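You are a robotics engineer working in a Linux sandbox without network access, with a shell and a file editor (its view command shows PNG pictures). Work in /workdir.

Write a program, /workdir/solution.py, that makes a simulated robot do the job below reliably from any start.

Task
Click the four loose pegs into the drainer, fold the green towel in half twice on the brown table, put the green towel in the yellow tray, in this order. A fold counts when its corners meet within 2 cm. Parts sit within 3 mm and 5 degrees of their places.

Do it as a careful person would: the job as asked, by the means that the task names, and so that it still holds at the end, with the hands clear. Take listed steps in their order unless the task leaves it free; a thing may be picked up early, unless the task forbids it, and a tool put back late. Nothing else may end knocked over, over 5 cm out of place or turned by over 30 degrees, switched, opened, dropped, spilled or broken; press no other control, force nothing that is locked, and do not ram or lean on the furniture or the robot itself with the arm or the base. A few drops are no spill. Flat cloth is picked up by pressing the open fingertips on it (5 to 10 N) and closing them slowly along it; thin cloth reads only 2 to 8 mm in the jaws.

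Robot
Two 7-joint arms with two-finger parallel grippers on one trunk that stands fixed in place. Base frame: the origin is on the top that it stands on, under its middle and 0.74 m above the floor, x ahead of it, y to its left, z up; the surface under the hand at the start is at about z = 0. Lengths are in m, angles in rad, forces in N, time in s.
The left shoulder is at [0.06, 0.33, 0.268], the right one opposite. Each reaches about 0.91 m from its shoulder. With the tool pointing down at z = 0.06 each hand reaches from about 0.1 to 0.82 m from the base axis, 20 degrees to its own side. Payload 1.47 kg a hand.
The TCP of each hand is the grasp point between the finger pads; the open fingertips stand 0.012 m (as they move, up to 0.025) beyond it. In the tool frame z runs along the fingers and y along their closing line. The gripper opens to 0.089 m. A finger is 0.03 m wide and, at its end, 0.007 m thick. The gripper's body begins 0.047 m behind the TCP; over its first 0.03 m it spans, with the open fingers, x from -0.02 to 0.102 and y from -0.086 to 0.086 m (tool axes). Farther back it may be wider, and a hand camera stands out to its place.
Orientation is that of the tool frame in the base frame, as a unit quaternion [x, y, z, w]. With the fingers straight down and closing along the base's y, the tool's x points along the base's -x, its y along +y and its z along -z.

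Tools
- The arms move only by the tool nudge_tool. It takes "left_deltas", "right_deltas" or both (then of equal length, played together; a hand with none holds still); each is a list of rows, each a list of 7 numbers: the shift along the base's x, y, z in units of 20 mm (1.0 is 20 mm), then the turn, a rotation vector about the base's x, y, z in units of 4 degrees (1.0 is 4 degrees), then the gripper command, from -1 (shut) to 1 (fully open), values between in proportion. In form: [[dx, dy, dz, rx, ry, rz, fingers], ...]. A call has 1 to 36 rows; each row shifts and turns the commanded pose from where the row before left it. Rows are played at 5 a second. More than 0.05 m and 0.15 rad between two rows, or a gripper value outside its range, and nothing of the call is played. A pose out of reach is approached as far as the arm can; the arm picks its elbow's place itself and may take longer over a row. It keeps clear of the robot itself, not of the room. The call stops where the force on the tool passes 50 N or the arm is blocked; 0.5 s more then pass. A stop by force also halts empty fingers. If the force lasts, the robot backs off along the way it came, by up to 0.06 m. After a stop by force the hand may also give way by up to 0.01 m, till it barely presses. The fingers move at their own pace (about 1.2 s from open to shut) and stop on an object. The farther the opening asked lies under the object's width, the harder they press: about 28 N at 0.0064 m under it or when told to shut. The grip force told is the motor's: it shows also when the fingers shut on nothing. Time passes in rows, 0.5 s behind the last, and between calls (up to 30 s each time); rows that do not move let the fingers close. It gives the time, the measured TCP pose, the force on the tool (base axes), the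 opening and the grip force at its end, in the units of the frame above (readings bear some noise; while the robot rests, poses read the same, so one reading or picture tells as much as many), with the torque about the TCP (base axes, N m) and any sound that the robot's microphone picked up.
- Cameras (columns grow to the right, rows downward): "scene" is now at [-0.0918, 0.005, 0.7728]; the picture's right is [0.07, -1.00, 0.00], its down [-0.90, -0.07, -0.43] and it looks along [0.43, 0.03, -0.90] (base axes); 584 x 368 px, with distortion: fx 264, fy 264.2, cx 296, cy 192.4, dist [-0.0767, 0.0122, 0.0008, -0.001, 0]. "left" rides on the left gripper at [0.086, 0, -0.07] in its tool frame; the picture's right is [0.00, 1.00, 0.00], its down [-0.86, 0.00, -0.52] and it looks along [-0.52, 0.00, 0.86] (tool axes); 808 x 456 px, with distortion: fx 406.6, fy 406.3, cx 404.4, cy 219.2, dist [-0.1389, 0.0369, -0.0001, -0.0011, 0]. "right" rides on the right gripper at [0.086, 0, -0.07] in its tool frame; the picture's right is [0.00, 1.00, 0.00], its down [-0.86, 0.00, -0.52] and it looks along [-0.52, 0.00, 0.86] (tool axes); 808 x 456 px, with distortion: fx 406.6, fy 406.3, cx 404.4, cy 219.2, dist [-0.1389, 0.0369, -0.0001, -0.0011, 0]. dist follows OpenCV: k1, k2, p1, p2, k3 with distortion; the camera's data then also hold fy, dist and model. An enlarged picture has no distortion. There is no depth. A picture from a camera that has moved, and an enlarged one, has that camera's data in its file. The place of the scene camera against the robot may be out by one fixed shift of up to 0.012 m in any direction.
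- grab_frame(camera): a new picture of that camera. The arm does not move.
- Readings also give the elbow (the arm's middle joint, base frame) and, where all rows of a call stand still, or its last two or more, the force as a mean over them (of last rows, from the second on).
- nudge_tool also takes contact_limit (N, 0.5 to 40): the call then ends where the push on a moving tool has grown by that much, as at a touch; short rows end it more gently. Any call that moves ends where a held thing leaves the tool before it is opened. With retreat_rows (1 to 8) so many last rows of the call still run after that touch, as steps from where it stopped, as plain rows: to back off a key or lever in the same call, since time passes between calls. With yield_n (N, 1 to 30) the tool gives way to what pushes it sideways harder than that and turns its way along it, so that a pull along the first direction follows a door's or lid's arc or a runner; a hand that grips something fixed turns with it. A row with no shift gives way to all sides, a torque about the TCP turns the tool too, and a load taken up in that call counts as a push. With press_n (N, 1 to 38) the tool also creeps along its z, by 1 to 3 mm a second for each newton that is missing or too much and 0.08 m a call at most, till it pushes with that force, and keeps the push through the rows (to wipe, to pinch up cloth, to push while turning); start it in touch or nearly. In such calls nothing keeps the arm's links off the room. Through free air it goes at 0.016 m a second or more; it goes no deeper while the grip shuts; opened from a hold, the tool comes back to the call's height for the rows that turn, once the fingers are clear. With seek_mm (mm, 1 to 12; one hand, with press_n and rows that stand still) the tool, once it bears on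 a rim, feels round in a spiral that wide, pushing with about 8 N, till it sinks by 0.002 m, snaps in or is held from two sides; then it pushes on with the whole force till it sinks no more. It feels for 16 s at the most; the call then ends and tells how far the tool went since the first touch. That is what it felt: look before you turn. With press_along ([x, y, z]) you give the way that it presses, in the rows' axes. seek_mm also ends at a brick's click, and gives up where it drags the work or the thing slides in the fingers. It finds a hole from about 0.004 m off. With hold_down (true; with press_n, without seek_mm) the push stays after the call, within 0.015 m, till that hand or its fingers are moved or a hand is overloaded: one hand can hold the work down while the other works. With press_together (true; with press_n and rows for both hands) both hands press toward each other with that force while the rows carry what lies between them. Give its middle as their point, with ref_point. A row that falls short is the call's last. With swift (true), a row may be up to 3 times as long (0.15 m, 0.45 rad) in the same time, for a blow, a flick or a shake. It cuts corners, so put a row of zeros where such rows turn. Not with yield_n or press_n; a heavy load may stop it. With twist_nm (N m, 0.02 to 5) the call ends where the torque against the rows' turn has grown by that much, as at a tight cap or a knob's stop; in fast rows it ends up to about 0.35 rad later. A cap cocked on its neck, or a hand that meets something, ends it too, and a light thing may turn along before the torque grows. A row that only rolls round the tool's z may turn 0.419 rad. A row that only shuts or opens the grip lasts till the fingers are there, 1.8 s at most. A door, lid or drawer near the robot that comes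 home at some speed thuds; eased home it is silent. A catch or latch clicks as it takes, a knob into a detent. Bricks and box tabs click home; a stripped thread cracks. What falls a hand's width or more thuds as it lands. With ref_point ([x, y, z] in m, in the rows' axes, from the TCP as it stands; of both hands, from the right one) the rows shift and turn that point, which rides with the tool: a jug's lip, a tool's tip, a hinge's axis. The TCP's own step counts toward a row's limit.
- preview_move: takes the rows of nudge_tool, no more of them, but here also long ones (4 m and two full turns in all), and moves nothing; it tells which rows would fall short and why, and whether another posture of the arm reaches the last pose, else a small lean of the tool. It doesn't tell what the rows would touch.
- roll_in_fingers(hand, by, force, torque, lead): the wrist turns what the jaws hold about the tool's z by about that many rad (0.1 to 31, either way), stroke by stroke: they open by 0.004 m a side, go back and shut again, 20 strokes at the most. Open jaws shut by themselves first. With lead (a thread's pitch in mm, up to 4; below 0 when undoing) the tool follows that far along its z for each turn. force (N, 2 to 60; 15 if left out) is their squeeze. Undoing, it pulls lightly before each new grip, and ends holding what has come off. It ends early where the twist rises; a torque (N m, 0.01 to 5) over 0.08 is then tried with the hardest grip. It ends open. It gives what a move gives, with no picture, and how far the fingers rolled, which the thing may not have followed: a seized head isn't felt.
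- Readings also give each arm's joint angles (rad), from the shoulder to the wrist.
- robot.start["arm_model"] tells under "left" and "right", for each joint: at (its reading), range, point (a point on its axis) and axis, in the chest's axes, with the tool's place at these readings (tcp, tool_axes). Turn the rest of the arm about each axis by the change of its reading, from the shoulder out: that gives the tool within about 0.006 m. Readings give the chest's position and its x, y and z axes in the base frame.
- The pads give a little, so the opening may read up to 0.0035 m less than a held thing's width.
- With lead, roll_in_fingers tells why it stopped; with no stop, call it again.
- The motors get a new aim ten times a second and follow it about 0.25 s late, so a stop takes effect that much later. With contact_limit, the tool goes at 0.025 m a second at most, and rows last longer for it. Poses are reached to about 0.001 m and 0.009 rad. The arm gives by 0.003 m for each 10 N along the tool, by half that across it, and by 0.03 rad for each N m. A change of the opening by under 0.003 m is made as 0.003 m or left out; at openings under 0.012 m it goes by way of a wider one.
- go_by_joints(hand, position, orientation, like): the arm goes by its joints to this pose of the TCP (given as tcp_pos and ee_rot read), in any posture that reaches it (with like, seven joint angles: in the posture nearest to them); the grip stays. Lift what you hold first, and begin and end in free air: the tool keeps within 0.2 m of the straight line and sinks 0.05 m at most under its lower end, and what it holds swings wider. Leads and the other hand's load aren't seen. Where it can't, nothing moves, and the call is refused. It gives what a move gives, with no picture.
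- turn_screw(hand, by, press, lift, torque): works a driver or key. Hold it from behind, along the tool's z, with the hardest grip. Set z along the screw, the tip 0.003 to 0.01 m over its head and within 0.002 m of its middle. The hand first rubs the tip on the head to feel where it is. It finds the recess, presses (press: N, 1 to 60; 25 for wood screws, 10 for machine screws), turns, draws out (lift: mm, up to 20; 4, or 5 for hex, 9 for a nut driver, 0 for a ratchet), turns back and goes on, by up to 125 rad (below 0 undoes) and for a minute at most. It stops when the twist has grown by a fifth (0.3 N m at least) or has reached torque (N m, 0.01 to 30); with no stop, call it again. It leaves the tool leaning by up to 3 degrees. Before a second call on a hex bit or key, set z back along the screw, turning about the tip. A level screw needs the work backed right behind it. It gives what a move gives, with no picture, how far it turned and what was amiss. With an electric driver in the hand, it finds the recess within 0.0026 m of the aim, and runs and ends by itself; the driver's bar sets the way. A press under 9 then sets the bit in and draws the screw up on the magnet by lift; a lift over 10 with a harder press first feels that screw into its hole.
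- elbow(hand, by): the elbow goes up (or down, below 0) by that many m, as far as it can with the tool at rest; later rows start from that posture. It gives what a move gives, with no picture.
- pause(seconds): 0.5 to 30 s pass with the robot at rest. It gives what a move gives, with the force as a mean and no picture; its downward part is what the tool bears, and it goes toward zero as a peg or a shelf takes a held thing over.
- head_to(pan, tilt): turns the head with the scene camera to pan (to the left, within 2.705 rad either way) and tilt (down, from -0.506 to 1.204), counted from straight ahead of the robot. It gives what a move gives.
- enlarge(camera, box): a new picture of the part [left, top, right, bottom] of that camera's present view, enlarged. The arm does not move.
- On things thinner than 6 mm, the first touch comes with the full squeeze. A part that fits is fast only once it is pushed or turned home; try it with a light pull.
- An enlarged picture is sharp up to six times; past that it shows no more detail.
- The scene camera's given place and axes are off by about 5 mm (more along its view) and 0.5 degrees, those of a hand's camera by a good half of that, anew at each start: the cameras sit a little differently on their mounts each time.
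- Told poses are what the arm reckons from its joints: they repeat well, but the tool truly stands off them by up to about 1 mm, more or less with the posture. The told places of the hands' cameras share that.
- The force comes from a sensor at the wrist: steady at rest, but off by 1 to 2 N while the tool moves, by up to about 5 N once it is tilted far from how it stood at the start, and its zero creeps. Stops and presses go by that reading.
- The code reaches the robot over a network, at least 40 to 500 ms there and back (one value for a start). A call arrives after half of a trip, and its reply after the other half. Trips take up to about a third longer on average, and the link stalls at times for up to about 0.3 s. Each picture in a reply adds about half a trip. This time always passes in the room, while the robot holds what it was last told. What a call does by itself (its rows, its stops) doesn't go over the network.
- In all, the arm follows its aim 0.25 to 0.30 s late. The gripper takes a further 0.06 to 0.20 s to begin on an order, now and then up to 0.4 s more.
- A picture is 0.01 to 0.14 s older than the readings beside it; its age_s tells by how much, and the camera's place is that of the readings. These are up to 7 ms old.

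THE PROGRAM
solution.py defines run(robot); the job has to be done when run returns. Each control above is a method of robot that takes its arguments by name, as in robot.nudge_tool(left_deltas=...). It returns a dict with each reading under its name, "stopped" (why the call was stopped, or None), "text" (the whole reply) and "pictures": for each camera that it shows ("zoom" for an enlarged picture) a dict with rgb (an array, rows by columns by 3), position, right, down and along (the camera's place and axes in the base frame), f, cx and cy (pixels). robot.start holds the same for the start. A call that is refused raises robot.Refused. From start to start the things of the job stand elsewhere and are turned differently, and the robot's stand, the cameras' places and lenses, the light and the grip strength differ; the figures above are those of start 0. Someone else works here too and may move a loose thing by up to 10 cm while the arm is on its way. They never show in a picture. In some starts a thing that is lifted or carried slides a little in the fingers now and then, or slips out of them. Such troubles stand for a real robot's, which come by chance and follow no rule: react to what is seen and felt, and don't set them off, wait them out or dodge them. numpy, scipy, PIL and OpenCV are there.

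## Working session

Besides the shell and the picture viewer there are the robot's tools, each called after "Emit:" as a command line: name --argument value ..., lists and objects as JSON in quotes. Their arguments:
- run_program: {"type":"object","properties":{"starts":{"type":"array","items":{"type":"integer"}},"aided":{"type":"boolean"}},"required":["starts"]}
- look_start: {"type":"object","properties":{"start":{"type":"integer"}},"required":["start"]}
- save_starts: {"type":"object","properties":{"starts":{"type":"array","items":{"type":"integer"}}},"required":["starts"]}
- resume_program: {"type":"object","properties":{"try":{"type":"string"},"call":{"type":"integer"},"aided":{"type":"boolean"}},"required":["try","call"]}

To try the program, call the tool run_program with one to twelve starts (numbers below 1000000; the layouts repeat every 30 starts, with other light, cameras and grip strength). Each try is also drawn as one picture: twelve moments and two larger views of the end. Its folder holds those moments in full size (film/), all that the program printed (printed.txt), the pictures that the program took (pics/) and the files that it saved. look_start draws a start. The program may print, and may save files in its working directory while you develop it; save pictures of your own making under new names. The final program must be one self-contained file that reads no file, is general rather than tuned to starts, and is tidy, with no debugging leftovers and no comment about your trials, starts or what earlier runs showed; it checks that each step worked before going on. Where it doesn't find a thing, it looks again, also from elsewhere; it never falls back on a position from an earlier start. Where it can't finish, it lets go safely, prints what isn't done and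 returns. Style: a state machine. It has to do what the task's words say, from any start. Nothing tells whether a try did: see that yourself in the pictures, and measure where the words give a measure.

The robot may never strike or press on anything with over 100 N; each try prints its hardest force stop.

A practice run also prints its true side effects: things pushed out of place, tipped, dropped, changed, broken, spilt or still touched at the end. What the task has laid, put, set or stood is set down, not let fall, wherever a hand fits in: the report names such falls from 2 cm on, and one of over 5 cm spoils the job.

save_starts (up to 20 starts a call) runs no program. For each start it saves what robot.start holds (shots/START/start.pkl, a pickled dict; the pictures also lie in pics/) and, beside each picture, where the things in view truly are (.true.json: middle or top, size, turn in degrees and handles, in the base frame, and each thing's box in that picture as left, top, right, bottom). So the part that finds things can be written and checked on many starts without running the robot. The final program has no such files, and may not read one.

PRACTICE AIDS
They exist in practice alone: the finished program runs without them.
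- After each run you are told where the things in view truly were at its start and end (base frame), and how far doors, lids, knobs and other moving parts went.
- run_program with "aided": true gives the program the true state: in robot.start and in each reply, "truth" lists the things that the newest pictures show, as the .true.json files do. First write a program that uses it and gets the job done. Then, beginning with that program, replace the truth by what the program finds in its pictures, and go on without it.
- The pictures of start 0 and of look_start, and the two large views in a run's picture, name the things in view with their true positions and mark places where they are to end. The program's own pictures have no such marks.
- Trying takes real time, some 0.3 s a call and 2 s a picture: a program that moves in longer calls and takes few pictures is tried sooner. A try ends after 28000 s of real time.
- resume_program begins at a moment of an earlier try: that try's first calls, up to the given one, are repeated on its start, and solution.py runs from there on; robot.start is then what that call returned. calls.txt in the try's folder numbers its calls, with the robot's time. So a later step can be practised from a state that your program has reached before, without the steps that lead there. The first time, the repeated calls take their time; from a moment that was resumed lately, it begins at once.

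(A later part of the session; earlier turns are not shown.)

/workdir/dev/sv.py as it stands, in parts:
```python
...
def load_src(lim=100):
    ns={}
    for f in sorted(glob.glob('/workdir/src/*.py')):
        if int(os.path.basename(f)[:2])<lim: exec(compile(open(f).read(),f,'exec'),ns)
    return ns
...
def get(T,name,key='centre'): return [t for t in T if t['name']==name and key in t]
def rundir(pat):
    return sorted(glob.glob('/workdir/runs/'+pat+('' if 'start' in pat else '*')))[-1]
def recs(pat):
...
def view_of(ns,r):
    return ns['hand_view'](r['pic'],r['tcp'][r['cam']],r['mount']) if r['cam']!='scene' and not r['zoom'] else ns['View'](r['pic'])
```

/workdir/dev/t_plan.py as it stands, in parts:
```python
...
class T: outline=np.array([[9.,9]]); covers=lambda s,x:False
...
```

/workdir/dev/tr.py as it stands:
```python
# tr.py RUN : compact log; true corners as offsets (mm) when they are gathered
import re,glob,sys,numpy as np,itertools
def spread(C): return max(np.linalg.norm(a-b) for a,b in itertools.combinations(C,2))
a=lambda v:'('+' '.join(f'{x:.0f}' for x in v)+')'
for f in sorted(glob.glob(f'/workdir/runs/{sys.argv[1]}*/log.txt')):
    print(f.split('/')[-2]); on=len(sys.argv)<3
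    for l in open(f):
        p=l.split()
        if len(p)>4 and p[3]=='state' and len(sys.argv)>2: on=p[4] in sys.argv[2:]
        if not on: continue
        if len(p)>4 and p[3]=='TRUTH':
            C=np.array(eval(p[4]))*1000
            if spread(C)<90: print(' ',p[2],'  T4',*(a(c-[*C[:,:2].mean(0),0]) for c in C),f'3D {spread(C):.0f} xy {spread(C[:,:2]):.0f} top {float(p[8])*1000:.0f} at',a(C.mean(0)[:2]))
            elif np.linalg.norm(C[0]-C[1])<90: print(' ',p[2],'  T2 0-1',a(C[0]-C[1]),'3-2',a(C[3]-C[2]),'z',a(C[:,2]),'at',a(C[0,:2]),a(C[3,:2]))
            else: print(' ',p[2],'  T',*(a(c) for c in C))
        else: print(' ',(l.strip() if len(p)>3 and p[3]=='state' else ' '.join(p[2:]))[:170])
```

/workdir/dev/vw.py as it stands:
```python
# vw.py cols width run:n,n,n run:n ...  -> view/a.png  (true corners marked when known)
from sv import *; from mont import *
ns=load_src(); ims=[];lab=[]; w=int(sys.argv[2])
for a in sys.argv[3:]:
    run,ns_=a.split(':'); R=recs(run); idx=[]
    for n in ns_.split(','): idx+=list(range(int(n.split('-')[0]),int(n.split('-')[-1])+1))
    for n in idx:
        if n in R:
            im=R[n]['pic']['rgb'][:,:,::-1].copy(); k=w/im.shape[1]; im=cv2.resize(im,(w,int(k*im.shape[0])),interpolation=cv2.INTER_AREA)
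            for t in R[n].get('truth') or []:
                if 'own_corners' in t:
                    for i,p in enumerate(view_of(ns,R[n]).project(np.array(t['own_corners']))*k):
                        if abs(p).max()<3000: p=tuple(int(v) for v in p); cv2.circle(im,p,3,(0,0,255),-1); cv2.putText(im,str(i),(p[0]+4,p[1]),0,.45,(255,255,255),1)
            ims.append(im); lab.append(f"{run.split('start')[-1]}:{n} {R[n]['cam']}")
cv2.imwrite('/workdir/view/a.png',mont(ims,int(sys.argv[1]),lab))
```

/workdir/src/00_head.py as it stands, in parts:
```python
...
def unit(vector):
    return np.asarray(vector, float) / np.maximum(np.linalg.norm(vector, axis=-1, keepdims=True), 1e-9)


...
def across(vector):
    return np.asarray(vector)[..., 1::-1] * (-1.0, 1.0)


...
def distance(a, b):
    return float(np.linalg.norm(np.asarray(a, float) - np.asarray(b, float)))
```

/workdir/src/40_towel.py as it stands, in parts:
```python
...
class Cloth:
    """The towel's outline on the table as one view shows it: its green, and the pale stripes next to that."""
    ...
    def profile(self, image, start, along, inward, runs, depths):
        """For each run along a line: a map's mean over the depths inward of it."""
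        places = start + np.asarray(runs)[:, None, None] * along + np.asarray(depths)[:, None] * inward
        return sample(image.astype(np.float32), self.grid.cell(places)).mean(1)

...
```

```bash
cd /workdir; cat dev/sv.py; python dev/tr.py 050_start155 size_up open_up fold_once fold_twice | cut -c1-150; cd dev; python - <<'E'
from sv import *
R=recs('049_start145') if glob.glob('/workdir/runs/049_start145') else None
n=max(R)
for k in sorted(R)[::-1]:
    t=[t for t in R[k].get('truth') or [] if 'own_corners' in t]
    if t: print(t[0]); break
E
```

```text
import pickle,glob,json,sys,os
sys.path.insert(0,'/workdir/dev')
def load_src(lim=100):
    ns={}
    for f in sorted(glob.glob('/workdir/src/*.py')):
        if int(os.path.basename(f)[:2])<lim: exec(compile(open(f).read(),f,'exec'),ns)
    return ns
def surveys(pat='014'):
    out={}
    for d in glob.glob(f'/workdir/runs/{pat}_start*'):
        if os.path.exists(d+'/survey.pkl'): out[int(d.split('start')[-1])]=pickle.load(open(d+'/survey.pkl','rb'))
    return dict(sorted(out.items()))
def views(ns,sv):
    import numpy as np
    V={}
    for h in ns['HANDS']:
        m=ns['find_mount'](ns['View'](sv[h+'_open']))
        if m is None: print('no mount',h); m=np.zeros(6)
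        for k in ('_open','_shut'): V[h+k]=ns['hand_view'](sv[h+k],np.array(sv['reading'][h+'_tcp_pos']),m)
    V['scene']=ns['View'](sv['scene']); return V
def truth(s,extra=()):
    out=[]
    for f in glob.glob(f'/workdir/shots/{s}/pics/*.true.json'):
        d=json.load(open(f)); out+=d if isinstance(d,list) else d.get('things',[])
    out+=list(extra); u={}
    for t in out: u[t['name']+str(t.get('centre'))]=t
    return list(u.values())
def get(T,name,key='centre'): return [t for t in T if t['name']==name and key in t]
def rundir(pat):
    return sorted(glob.glob('/workdir/runs/'+pat+('' if 'start' in pat else '*')))[-1]
def recs(pat):
    import cv2
    out={}
    with open(rundir(pat)+'/views.pkl','rb') as f:
        while True:
            try: r=pickle.load(f)
            except EOFError: break
            r['pic']['rgb']=cv2.imdecode(r['pic']['rgb'],1); out[r['n']]=r
    return out
def view_of(ns,r):
    return ns['hand_view'](r['pic'],r['tcp'][r['cam']],r['mount']) if r['cam']!='scene' and not r['zoom'] else ns['View'](r['pic'])
050_start155
  c22 t46 v7 state size_up 73
  v8   T (101 26 1) (182 -26 1) (337 4 1) (233 -34 20)
  v8 edge ([0.285,0.0464] 1.978 [0.1596,0.0425])
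  c45 t93 v12 state open_up 220
  v12 stretch 0.371 (0.0024 0.0024) {left:True right:True}
  v14   T2 0-1 (14 -85 -11) 3-2 (-203 -62 -9) z (1 12 10 1) at (346 126) (255 -191)
  v14 far edge ([0.4048,0.0423] 1.915 [0.3838,0.3028]) -0.05522
  c52 t108 v14 state size_up 281
  v15   T (347 126 1) (330 214 13) (458 -128 10) (247 -182 1)
  v15 edge ([0.4055,0.0513] 1.921 [0.3796,0.3736])
  v16 tray now [-0.003,0.001] 0.004907
  v17 end left [0.3266,0.2245] stripe 0.1125 depth 0.038
  v18 end right [0.4577,-0.1317] stripe 0.1305 depth 0.234
  v18 nipped (left right) (0.0291 0.0255 0.0063 0.0063 0.006 0.0057) w (0.0015 0.0024) ([0.2864,0.186,0.0265] [0.403,-0.1317,0.0268])
  c68 t142 v18 state open_up 353
  v18 stretch 0.3415 (0.0015 0.0024) {left:True right:True}
  v20   T (451 195 1) (308 158 10) (289 -182 3) (458 -179 7)
  v20 far edge ([0.4616,0.0067] 1.597 [0.3467,0.3391]) 0.001604
  c75 t156 v20 state size_up 410
  v21   T (451 195 1) (313 153 4) (285 -183 10) (458 -179 7)
  v21 edge ([0.4634,0.0103] 1.597 [0.38,0.3766])
  v22 tray now [-0.003,0.001] 0.004907
  v23 end left [0.448,0.1999] stripe 0.1395 depth 0.21
  v24 end right [0.4578,-0.1799] stripe 0.141 depth 0.226
  v24 nipped (left right) (0.0257 0.0255 0.0051 0.0063 0.0045 0.006) w (0.0024 0.0024) ([0.3973,0.176,0.0263] [0.4064,-0.1669,0.0264])
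  c91 t189 v24 state open_up 487
  v24 stretch 0.3516 (0.0024 0.0024) {left:True right:True}
  v26   T (288 189 2) (455 185 7) (455 -188 9) (286 -183 3)
  v26 far edge ([0.4638,0.0055] 1.576 [0.3661,0.342]) 0.0038
  c98 t203 v26 state size_up 542
  v27   T (283 189 2) (456 185 7) (456 -188 9) (283 -183 7)
  v27 edge ([0.4671,0.0032] 1.576 [0.3814,0.381])
  v28 tray now [-0.003,0.001] 0.004907
  v29 end left [0.4544,0.1939] stripe 0.1305 depth 0.222
  v30 end right [0.4548,-0.1875] stripe 0.131 depth 0.222
  v30 nipped (left right) (0.0255 0.0254 0.0045 0.0039 0.0072 0.0027) w (0.0024 0.0027) ([0.3245,0.1735,0.0264] [0.3245,-0.1722,0.0271])
  c114 t241 v30 state fold_once 630
  c120 t255 v32 state fold_twice 689
  v33   T2 0-1 (-4 7 -8) 3-2 (-3 1 -14) z (1 9 44 30) at (425 124) (422 -237)
  v33 box ([0.3698,-0.062] 1.616 [0.3858,0.1556])
  v33 SETBACK the towel did not fold as it should
  v34   T2 0-1 (-4 7 -8) 3-2 (-3 1 -14) z (1 9 44 30) at (425 124) (422 -237)
{'name': 'green towel', 'centre': [0.218, 0.13, 0.012], 'corners': [[0.328, 0.184, 0.005], [0.146, 0.209, 0.02], [0.124, 0.078, 0.018], [0.301, 0.055, 0.005]], 'top_z': 0.031, 'own_corners': [[0.328, 0.184, 0.005], [0.244, 0.147, 0.005], [0.297, 0.185, 0.014], [0.309, 0.177, 0.02]], 'lies_open': 0.27}
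```

```bash
cd /workdir/dev; python vw.py 4 480 050_start155:14,17,20,23,24,26,29,30,31,32,33,34
```

```text
(no output)
```

View /workdir/view/a.png

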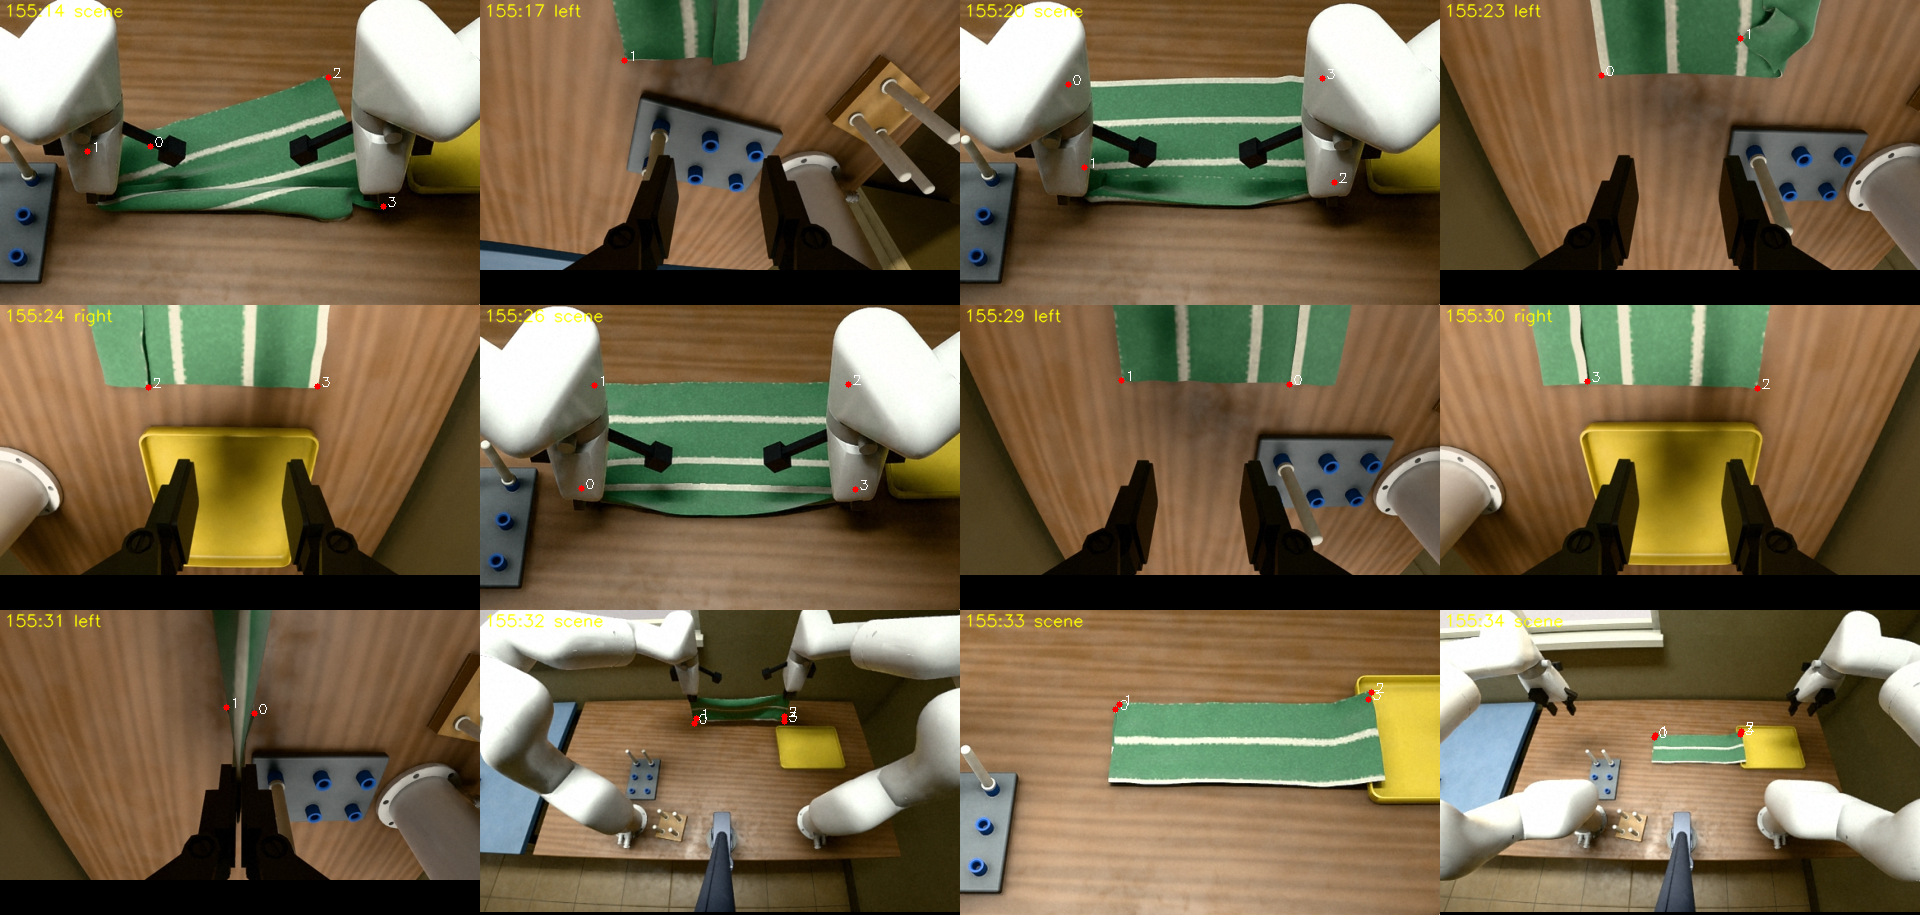

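```bash
cd /workdir/dev; cat > t_str.py <<'E'
from sv import *; import numpy as np, cv2
ns=load_src(); globals().update(ns)
for run,nn in (('050_start155',(21,23,24,27,29,30)),('050_start165',None),('050_start169',None)):
    R=recs(run)
    if nn is None:
        nn=[int(l.split()[2][1:]) for l in open(rundir(run)+'/log.txt') if ' end left' in l or ' end right' in l]
    for n in nn:
        r=R[n]; T=[t for t in r.get('truth') or [] if 'own_corners' in t]
        if not T: continue
        C=np.array(T[0]['own_corners']); v=view_of(ns,r)
        far=C[np.argsort(-C[:,0])[:2]]; ids=np.argsort(-C[:,0])[:2]
        k=far[:,1].argmax() if r['cam']!='right' else far[:,1].argmin()
        c=far[k,:2]; inward=unit(far[1-k,:2]-c); along=across(inward); along*=-np.sign(along[0])
        cl=Cloth(v,c-.3,c+.3,.001,z=.002)
        runs=np.arange(-.02,.28,.001)
        m=cl.profile(cl.mask,c,along,inward,runs,np.linspace(.02,.05,9)); p=cl.profile(cl.stripes,c,along,inward,runs,np.linspace(.02,.05,9))
        e=np.flatnonzero(np.diff((p>.5).astype(int))); em=np.flatnonzero(np.diff((m>.5).astype(int)))
        print(run,n,r['cam'],'corner',ids[k],'z',far[k,2],'len',round(distance(*far[:,:2]),4),'mask',np.round(runs[em]*1000),'stripes',np.round(runs[e]*1000), 'mount',None if r['mount'] is None else np.round(r['mount']*1000,1))
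E
python t_str.py
```

```text
050_start155 21 scene corner 0 z 0.001 len 0.3741 mask [ -8. 189.] stripes [ -8.   5.  60.  73. 131. 140. 183. 189.] mount None
050_start155 23 left corner 0 z 0.001 len 0.3741 mask [ -1. 205.] stripes [ -1.  10.  67.  78. 136. 147.] mount [ 0.8  0.3  0.1 -7.   0.4 -2.5]
050_start155 24 right corner 3 z 0.007 len 0.3741 mask [ -3. 224.] stripes [ -3.   8.  65.  77. 135. 147. 223. 224.] mount [-0.1  1.7  1.6 -1.9  0.7 -2.4]
050_start155 27 scene corner 1 z 0.007 len 0.373 mask [-11. 220.] stripes [-11.  -5.  47.  62. 119. 132. 162. 175. 215. 220.] mount None
050_start155 29 left corner 1 z 0.007 len 0.373 mask [ -2. 222.] stripes [ -2.   0.  56.  68. 126. 137. 171. 182. 220. 222.] mount [ 0.8  0.3  0.1 -7.   0.4 -2.5]
050_start155 30 right corner 2 z 0.009 len 0.373 mask [ -2. 223.] stripes [ -2.  -1.  56.  68. 126. 137. 173. 184. 221. 223.] mount [-0.1  1.7  1.6 -1.9  0.7 -2.4]
050_start165 21 left corner 0 z 0.003 len 0.3692 mask [ -4. 157.] stripes [ -4.   7.  65.  76. 137. 150. 155. 157.] mount [-1.5 -2.3 -3.6 -3.4 -0.9 -6.2]
050_start165 22 right corner 3 z 0.001 len 0.3692 mask [ -4. 152.] stripes [ -4.   6.  63.  73. 133. 145. 147. 152.] mount [ 1.1  2.7  1.  -3.4  0.8 -0.1]
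050_start165 27 left corner 1 z 0.008 len 0.3721 mask [ -4. 218.] stripes [ -4.  -3.  55.  67. 123. 135. 166. 177. 216. 218.] mount [-1.5 -2.3 -3.6 -3.4 -0.9 -6.2]
050_start165 28 right corner 2 z 0.002 len 0.3721 mask [ -2. 217.] stripes [ -2.  -1.  56.  67. 125. 136. 159. 171. 216. 217.] mount [ 1.1  2.7  1.  -3.4  0.8 -0.1]
050_start169 49 left corner 3 z 0.001 len 0.3704 mask [ -3. 218.] stripes [ -3.   8.  65.  76. 132. 143.] mount [ 4.1  2.4 -0.1 -1.6  0.2  0.6]
050_start169 50 right corner 0 z 0.012 len 0.3704 mask [ -2. 183.] stripes [ -2.  10.  67.  78. 136. 141. 173. 183.] mount [ 0.1  2.8  0.1 -1.8 -0.5 -2.5]
```

```bash
cd /workdir/dev; python - <<'E'
import glob,re,numpy as np
best={}
for f in glob.glob('/workdir/runs/*/log.txt'):
    for l in open(f):
        p=l.split()
        if len(p)>4 and p[3]=='TRUTH':
            try: C=np.array(eval(p[4]))
            except Exception: continue
            if C.shape!=(4,3): continue
            d=[np.linalg.norm(C[i]-C[(i+1)%4]) for i in range(4)]
            s=int(f.split('start')[-1].split('/')[0])
            b=best.setdefault(s,[0,0]); b[0]=max(b[0],d[0],d[2]); b[1]=max(b[1],d[1],d[3])
for s in sorted(best): print(s,s%30,np.round(best[s],4))
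E
```

```text
1 1 [0.2246 0.3662]
4 4 [0.2338 0.3667]
5 5 [0.273  0.3722]
6 6 [0.234  0.2883]
7 7 [0.1397 0.3322]
9 9 [0.101  0.1489]
10 10 [0.2395 0.3504]
12 12 [0.2743 0.3704]
13 13 [0.2552 0.3701]
14 14 [0.2618 0.3703]
15 15 [0.2708 0.3701]
17 17 [0.2758 0.3387]
20 20 [0.2372 0.3711]
22 22 [0.2528 0.3478]
25 25 [0.1018 0.1401]
26 26 [0.2398 0.3686]
27 27 [0.2562 0.333 ]
29 29 [0.2555 0.3695]
120 0 [0.2689 0.3612]
121 1 [0.2282 0.3737]
125 5 [0.2743 0.368 ]
128 8 [0.272 0.373]
129 9 [0.2377 0.3652]
132 12 [0.1722 0.1503]
134 14 [0.094 0.148]
135 15 [0.2556 0.37  ]
137 17 [0.2683 0.3514]
145 25 [0.2714 0.377 ]
146 26 [0.2448 0.3671]
147 27 [0.2219 0.3295]
150 0 [0.1818 0.3592]
154 4 [0.2536 0.3579]
155 5 [0.218  0.3741]
156 6 [0.1897 0.365 ]
158 8 [0.2308 0.3713]
160 10 [0.2198 0.3206]
163 13 [0.2668 0.3742]
164 14 [0.1883 0.3536]
165 15 [0.1704 0.3732]
166 16 [0.255 0.375]
169 19 [0.2583 0.3727]
179 29 [0.2181 0.366 ]
```

```bash
cd /workdir; for s in 150 158 163 166 169 179; do grep -E "far edge|v[0-9]+ edge" runs/050_start$s/log.txt | awk -v s=$s '{printf "%s:%s ", s, $3}'; echo; done; cd dev; python vw.py 5 384 $(for s in 158 166 169 179; do echo 050_start$s:$(grep -E "far edge|v[0-9]+ edge" ../runs/050_start$s/log.txt | awk '{print substr($3,2)}' | tail -n +2 | head -5 | paste -sd,); done)
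```

```text
150:v26 150:v32 150:v39 150:v40 150:v46 
158:v26 158:v33 158:v39 158:v43 158:v47 
163:v8 163:v14 163:v18 163:v19 163:v25 163:v30 163:v34 163:v38 163:v43 163:v47 163:v48 
166:v26 166:v33 166:v37 
169:v26 169:v32 169:v36 169:v37 169:v46 169:v47 
179:v8 179:v14 179:v18 179:v19 179:v24 179:v30 179:v34 179:v38 179:v43 179:v47 179:v48 
```

View /workdir/view/a.png

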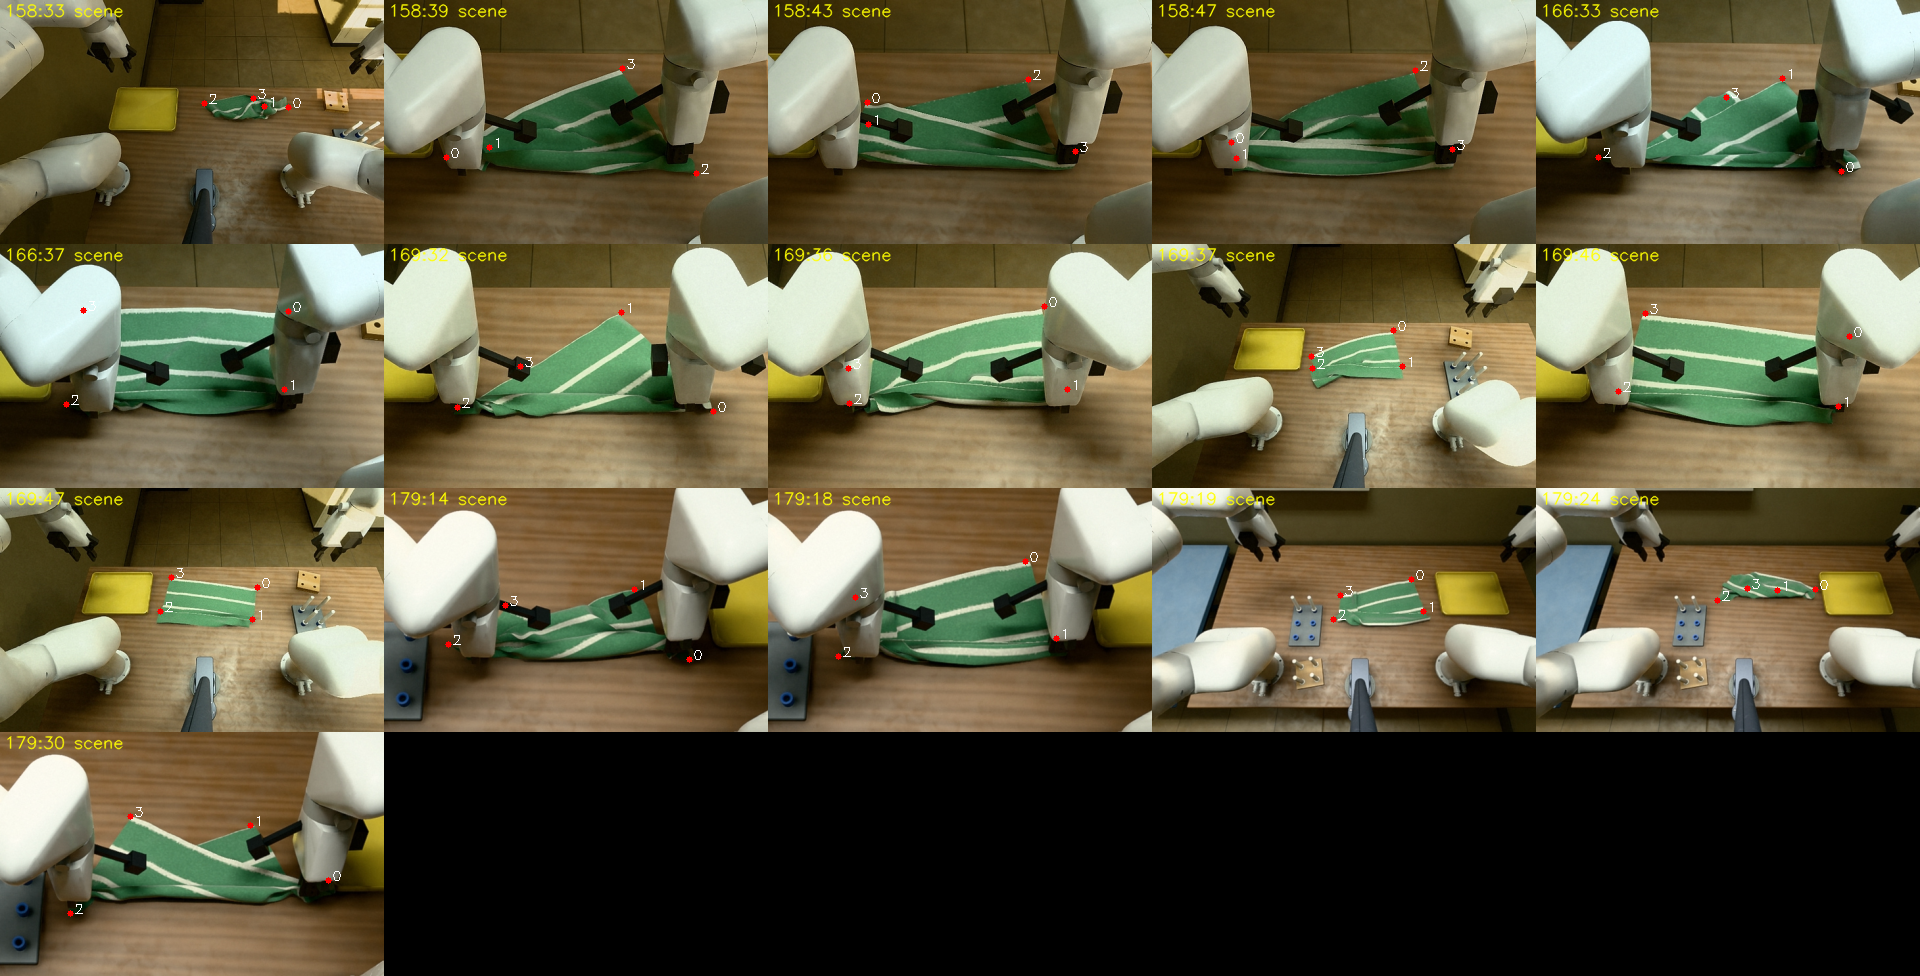

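```bash
cd /workdir; python dev/tr.py 050_start165 fold_once fold_twice | cut -c1-150; for s in 156 158 160; do grep -E "plan|unreach|SETBACK| corner " runs/050_start$s/log.txt | cut -c1-190 | head -8; done; cd dev; python vw.py 4 480 050_start165:25,27,29,30,31 050_start160:29,30 050_start156:35,36 050_start158:29,30,31
```

```text
050_start165
  c109 t227 v28 state fold_once 679
  c115 t241 v30 state fold_twice 740
  v31   T2 0-1 (-8 9 -5) 3-2 (-45 50 -27) z (4 9 28 1) at (422 -79) (378 -407)
  v31 box ([0.378,-0.2777] 1.59 [0.4002,0.1401])
  v31 SETBACK the towel did not fold as it should
  v32   T2 0-1 (-8 9 -5) 3-2 (-45 50 -27) z (4 9 28 1) at (422 -79) (378 -407)
c104 t162 v23 plan 0.4376 0.275 tray ([0.153,0.532] 2.982 [0.26,0.2]) -> [0.3456,0.635]
c122 t208 v28 corner left ([0.3115,0.279] -1.399 2.183) ([0.3091,0.2341] -1.625 False) true#1 48mm z0.001
c134 t240 v30 corner right ([0.4021,0.239] 1.816 1.524) ([0.3639,0.2804] 1.093 True) true#2 1mm z0.003
c160 t304 v38 corner left None None 
c164 t315 v39 corner left ([0.4235,0.405] -2.741 1.695) ([0.3669,0.4096] -1.938 True) true#1 5mm z0.010
c173 t338 v40 unreachable right None t: 338.4
c175 t341 v41 unreachable right None t: 341.0
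c175 t341 v41 SETBACK the towel's tail could not be pinched
c104 t151 v23 plan 0.4376 -0.11 tray ([0.248,0.059] 3.092 [0.26,0.2]) -> [0.3456,0.25]
c122 t195 v28 corner right ([0.334,-0.175] -2.104 2.471) ([0.3012,-0.2058] -2.388 False) true#0 35mm z0.001
c132 t226 v29 unreachable left None t: 225.9
c137 t234 v31 corner left ([0.3931,-0.152] -2.054 1.411) ([0.3409,-0.195] -1.132 True) true#2 12mm z0.001
c138 t239 v31 SETBACK the towel's tail could not be pinched
c151 t266 v35 corner right ([0.3765,0.009] -1.931 1.636) ([0.3324,-0.0333] -1.036 True) true#2 2mm z0.001
c163 t294 v37 corner left ([0.4181,-0.0645] -1.254 1.653) ([0.4278,-0.1084] -1.354 False) true#0 2mm z0.001
c180 t333 v41 corner right ([0.4286,-0.2075] 2.816 1.705) ([0.3742,-0.2185] 2.072 True) true#3 1mm z0.001
c104 t160 v23 plan 0.4376 0.315 tray ([0.21,0.543] 0.3591 [0.26,0.2]) -> [0.3456,0.675]
c123 t207 v28 corner left ([0.2845,0.187] -2.566 1.743) ([0.2451,0.1653] -2.637 False) true#0 19mm z0.001
c132 t232 v29 unreachable right None t: 232.5
c134 t235 v30 unreachable right None t: 234.8
c134 t235 v30 SETBACK the towel's tail could not be pinched
c144 t257 v34 corner left None None 
c148 t264 v35 corner left ([0.494,0.4045] -3.062 1.76) ([0.4498,0.3961] -2.953 False) true#3 21mm z0.017
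c157 t287 v36 unreachable right None t: 286.6
```

View /workdir/view/a.png

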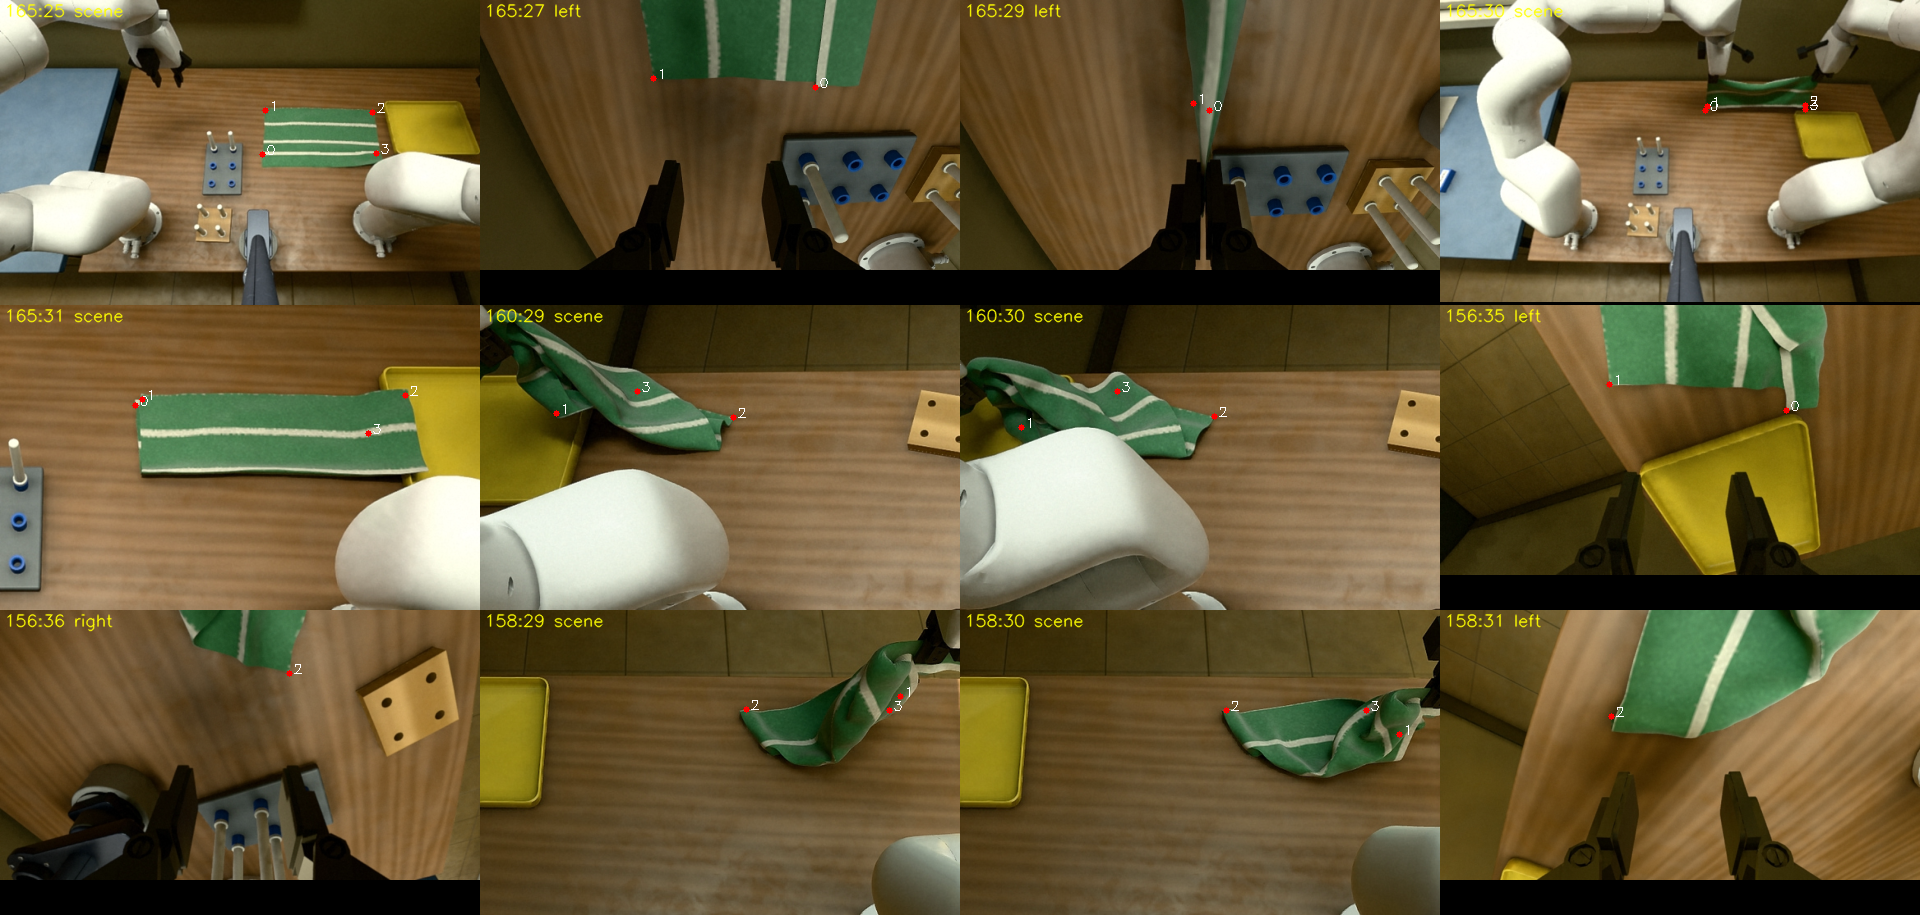

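```bash
cd /workdir; python - <<'E'
import glob,re,numpy as np
for f in sorted(glob.glob('runs/050*/log.txt')):
    st=None;out=[]
    for l in open(f):
        p=l.split()
        if len(p)<5: continue
        if p[3]=='plan': far,mid=float(p[4]),float(p[5])
        if p[3]=='state': st=p[4]
        if p[3]=='TRUTH' and st=='take_tail':
            C=np.array(eval(p[4])); T=np.array([eval(p[10][1:]),eval(p[11][:-1])])
            h=np.argmin(np.abs(T[:,0]-(far-.08))+ (np.abs(T[:,2]-.26)<.005)); s=1 if h==0 else -1
            k=np.argmin(s*C[:,1])
            out.append(f"{'LR'[h]}{s*(T[h,1]-mid):.2f}/{T[h,2]:.2f}:{s*(C[k,1]-mid):.2f},{C[k,0]-T[h,0]:+.2f}")
    print(f[14:17],far,mid,*out)
E
cd dev; python t_plan.py 2>&1 | cut -c1-110
```

```text
150 0.46 0.07 L0.23/0.21:-0.05,+0.01 L0.23/0.21:-0.00,+0.05 L0.30/0.12:-0.00,+0.05 L0.23/0.21:0.03,+0.05
154 0.46 -0.2 R0.23/0.21:-0.01,+0.08 R0.30/0.12:0.00,+0.08 L0.23/0.21:-0.00,+0.03 L0.23/0.21:0.01,+0.06 R0.23/0.21:-0.04,-0.01 L0.23/0.21:0.01,+0.02
155 0.46 2.776e-16 R0.23/0.21:-0.01,+0.09
156 0.4376 0.275 L0.23/0.21:-0.04,+0.05 L0.23/0.21:0.05,+0.07 L0.30/0.12:0.06,+0.06 L0.30/0.12:0.06,+0.06 L0.23/0.21:-0.01,+0.03
158 0.4376 -0.11 R0.23/0.21:0.05,+0.04 R0.30/0.12:0.05,+0.04 R0.30/0.12:0.05,+0.04 R0.23/0.21:-0.05,+0.06
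160 0.4376 0.315 L0.23/0.21:0.03,+0.03 L0.30/0.12:0.03,+0.03 L0.30/0.12:0.03,+0.03 L0.23/0.21:0.06,-0.02 L0.30/0.12:0.05,-0.02 L0.30/0.12:0.05,-0.02 L0.23/0.21:-0.04,+0.03 L0.30/0.12:-0.04,+0.04 L0.30/0.12:-0.04,+0.04 L0.23/0.21:-0.02,-0.01 L0.30/0.12:-0.02,-0.01 L0.30/0.12:-0.02,-0.01
163 0.46 -0.1 R0.23/0.21:-0.02,+0.06 R0.23/0.21:-0.08,+0.05 L0.23/0.21:-0.02,+0.04 R0.23/0.21:-0.09,-0.05
164 0.4406 0.23 L0.23/0.21:-0.02,-0.08 R0.23/0.21:0.00,+0.05
165 0.46 -0.2 R0.23/0.21:-0.02,+0.01
166 0.46 -0.11 R0.23/0.21:0.04,-0.06 R0.30/0.12:0.04,-0.06
169 0.46 2.776e-16 R0.23/0.21:-0.05,-0.02 R0.23/0.21:-0.01,+0.04 R0.30/0.12:-0.01,+0.05
179 0.46 -0.095 R0.23/0.21:-0.00,+0.03 R0.23/0.21:-0.07,-0.02 L0.23/0.21:-0.09,+0.04
0:0.07/b38/t1.3 1:0.14/b67/t0.9 2:0.05/b78/t1.5 3:-0.01/b102/t0.5 4:-0.20/b72/t0.9 5:0.00/b33/t1.4 6:0.28/b52/
```

```bash
cd /workdir; cd dev; python t_plan.py 2>&1 | tr ' ' '\n' | cut -d/ -f1 | paste -sd' '; cd ..; grep -hE " elbow | posture | stopped " runs/050_start166/log.txt runs/050_start164/log.txt runs/050_start155/log.txt runs/050_start165/log.txt | cut -c1-210; for s in 150 154 156 158 160 163 169 179; do echo $s $(grep -cE " elbow " runs/050_start$s/log.txt) $(grep -cE " posture " runs/050_start$s/log.txt); done; sed -n '140,165p' runs/050_start166/calls.txt | cut -c1-120; grep -E "state|corner" runs/050_start164/log.txt | sed -n '11,16p' | cut -c1-160
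```

```text
0:0.07 1:0.14 2:0.05 3:-0.01 4:-0.20 5:0.00 6:0.28 7:-0.01 8:-0.11 9:0.13 10:0.32 11:-0.01 12:-0.01 13:-0.10 14:0.23 15:-0.20 16:-0.11 17:-0.06 18:-0.06 19:0.00 20:-0.10 21:0.00 22:-0.10 23:-0.01 24:0.00 25:-0.01 26:-0.10 27:0.30 28:-0.01 29:-0.10
c145 t210 v32 elbow left 0.1145 [0.1541,0.401,0.5411] [0.1159,0.371,0.5578] [0.3994,0.0528,0.3287]
c147 t215 v32 elbow left -0.0859 [0.1189,0.1931,0.5262] [0.1471,0.2529,0.5419] [0.5203,0.0486,0.2756]
c151 t225 v33 posture right (0.159 -0.552 -0.543 2.381 -0.284 1.257 -0.236)
c169 t257 v37 stopped stopped in row 11 (left hand): the arm was blocked; the commanded pose is now the measured one
c169 t257 v37 SETBACK stopped in row 11 (left hand): the arm was blocked; the commanded pose is now the measured one
c172 t259 v38 stopped stopped in row 3 (left hand): the arm was blocked (forearm on something outside); the commanded pose is now the measured one
c172 t259 v38 SETBACK stopped in row 3 (left hand): the arm was blocked (forearm on something outside); the commanded pose is now the measured one
c175 t261 v39 stopped stopped in row 3 (left hand): the arm was blocked (forearm on something outside); the commanded pose is now the measured one
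c175 t261 v39 SETBACK stopped in row 3 (left hand): the arm was blocked (forearm on something outside); the commanded pose is now the measured one
c178 t263 v40 stopped stopped in row 3 (left hand): the arm was blocked (forearm on something outside); the commanded pose is now the measured one
c178 t263 v40 SETBACK stopped in row 3 (left hand): the arm was blocked (forearm on something outside); the commanded pose is now the measured one
c117 t198 v25 posture left (1.4 0.365 -2.265 2.175 0.3 1.22 -1.007)
c126 t220 v28 stopped stopped in row 17 (left hand): the arm was blocked (upper arm on something outside); the commanded pose is now the measured one
c126 t220 v28 SETBACK stopped in row 17 (left hand): the arm was blocked (upper arm on something outside); the commanded pose is now the measured one
c156 t288 v35 elbow left 0.1083 [-0.0549,0.398,0.5339] [-0.0372,0.337,0.5491] [0.3601,0.4608,0.2096]
c31 t60 v10 stopped stopped in row 5 (right hand): the held thing left the tool; the commanded pose is now the measured one
150 0 0
154 0 1
156 0 0
158 1 1
160 0 3
163 0 2
169 1 0
179 1 0
140 201.8 s nudge_tool
141 203.0 s nudge_tool
142 206.4 s nudge_tool
143 209.1 s nudge_tool
144 209.1 s grab_frame
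145 210.3 s elbow
146 213.1 s nudge_tool
147 214.6 s elbow
148 219.6 s nudge_tool
149 219.6 s enlarge
150 221.3 s nudge_tool
151 225.1 s nudge_tool
152 226.3 s go_by_joints
153 226.4 s enlarge
154 226.5 s preview_move
155 231.1 s nudge_tool
156 231.2 s grab_frame
157 232.4 s nudge_tool
158 234.4 s nudge_tool
159 238.8 s nudge_tool
160 239.5 s nudge_tool
161 240.7 s nudge_tool
162 243.5 s nudge_tool
163 245.7 s nudge_tool
164 245.7 s grab_frame
165 248.3 s nudge_tool
c92 t144 v21 state seat_peg 273
c104 t162 v23 state fetch_peg 311
c104 t162 v23 state pegs_done 311
c104 t162 v23 state make_room 311
c116 t195 v25 state size_up 363
c119 t202 v26 state take_corner 376
```

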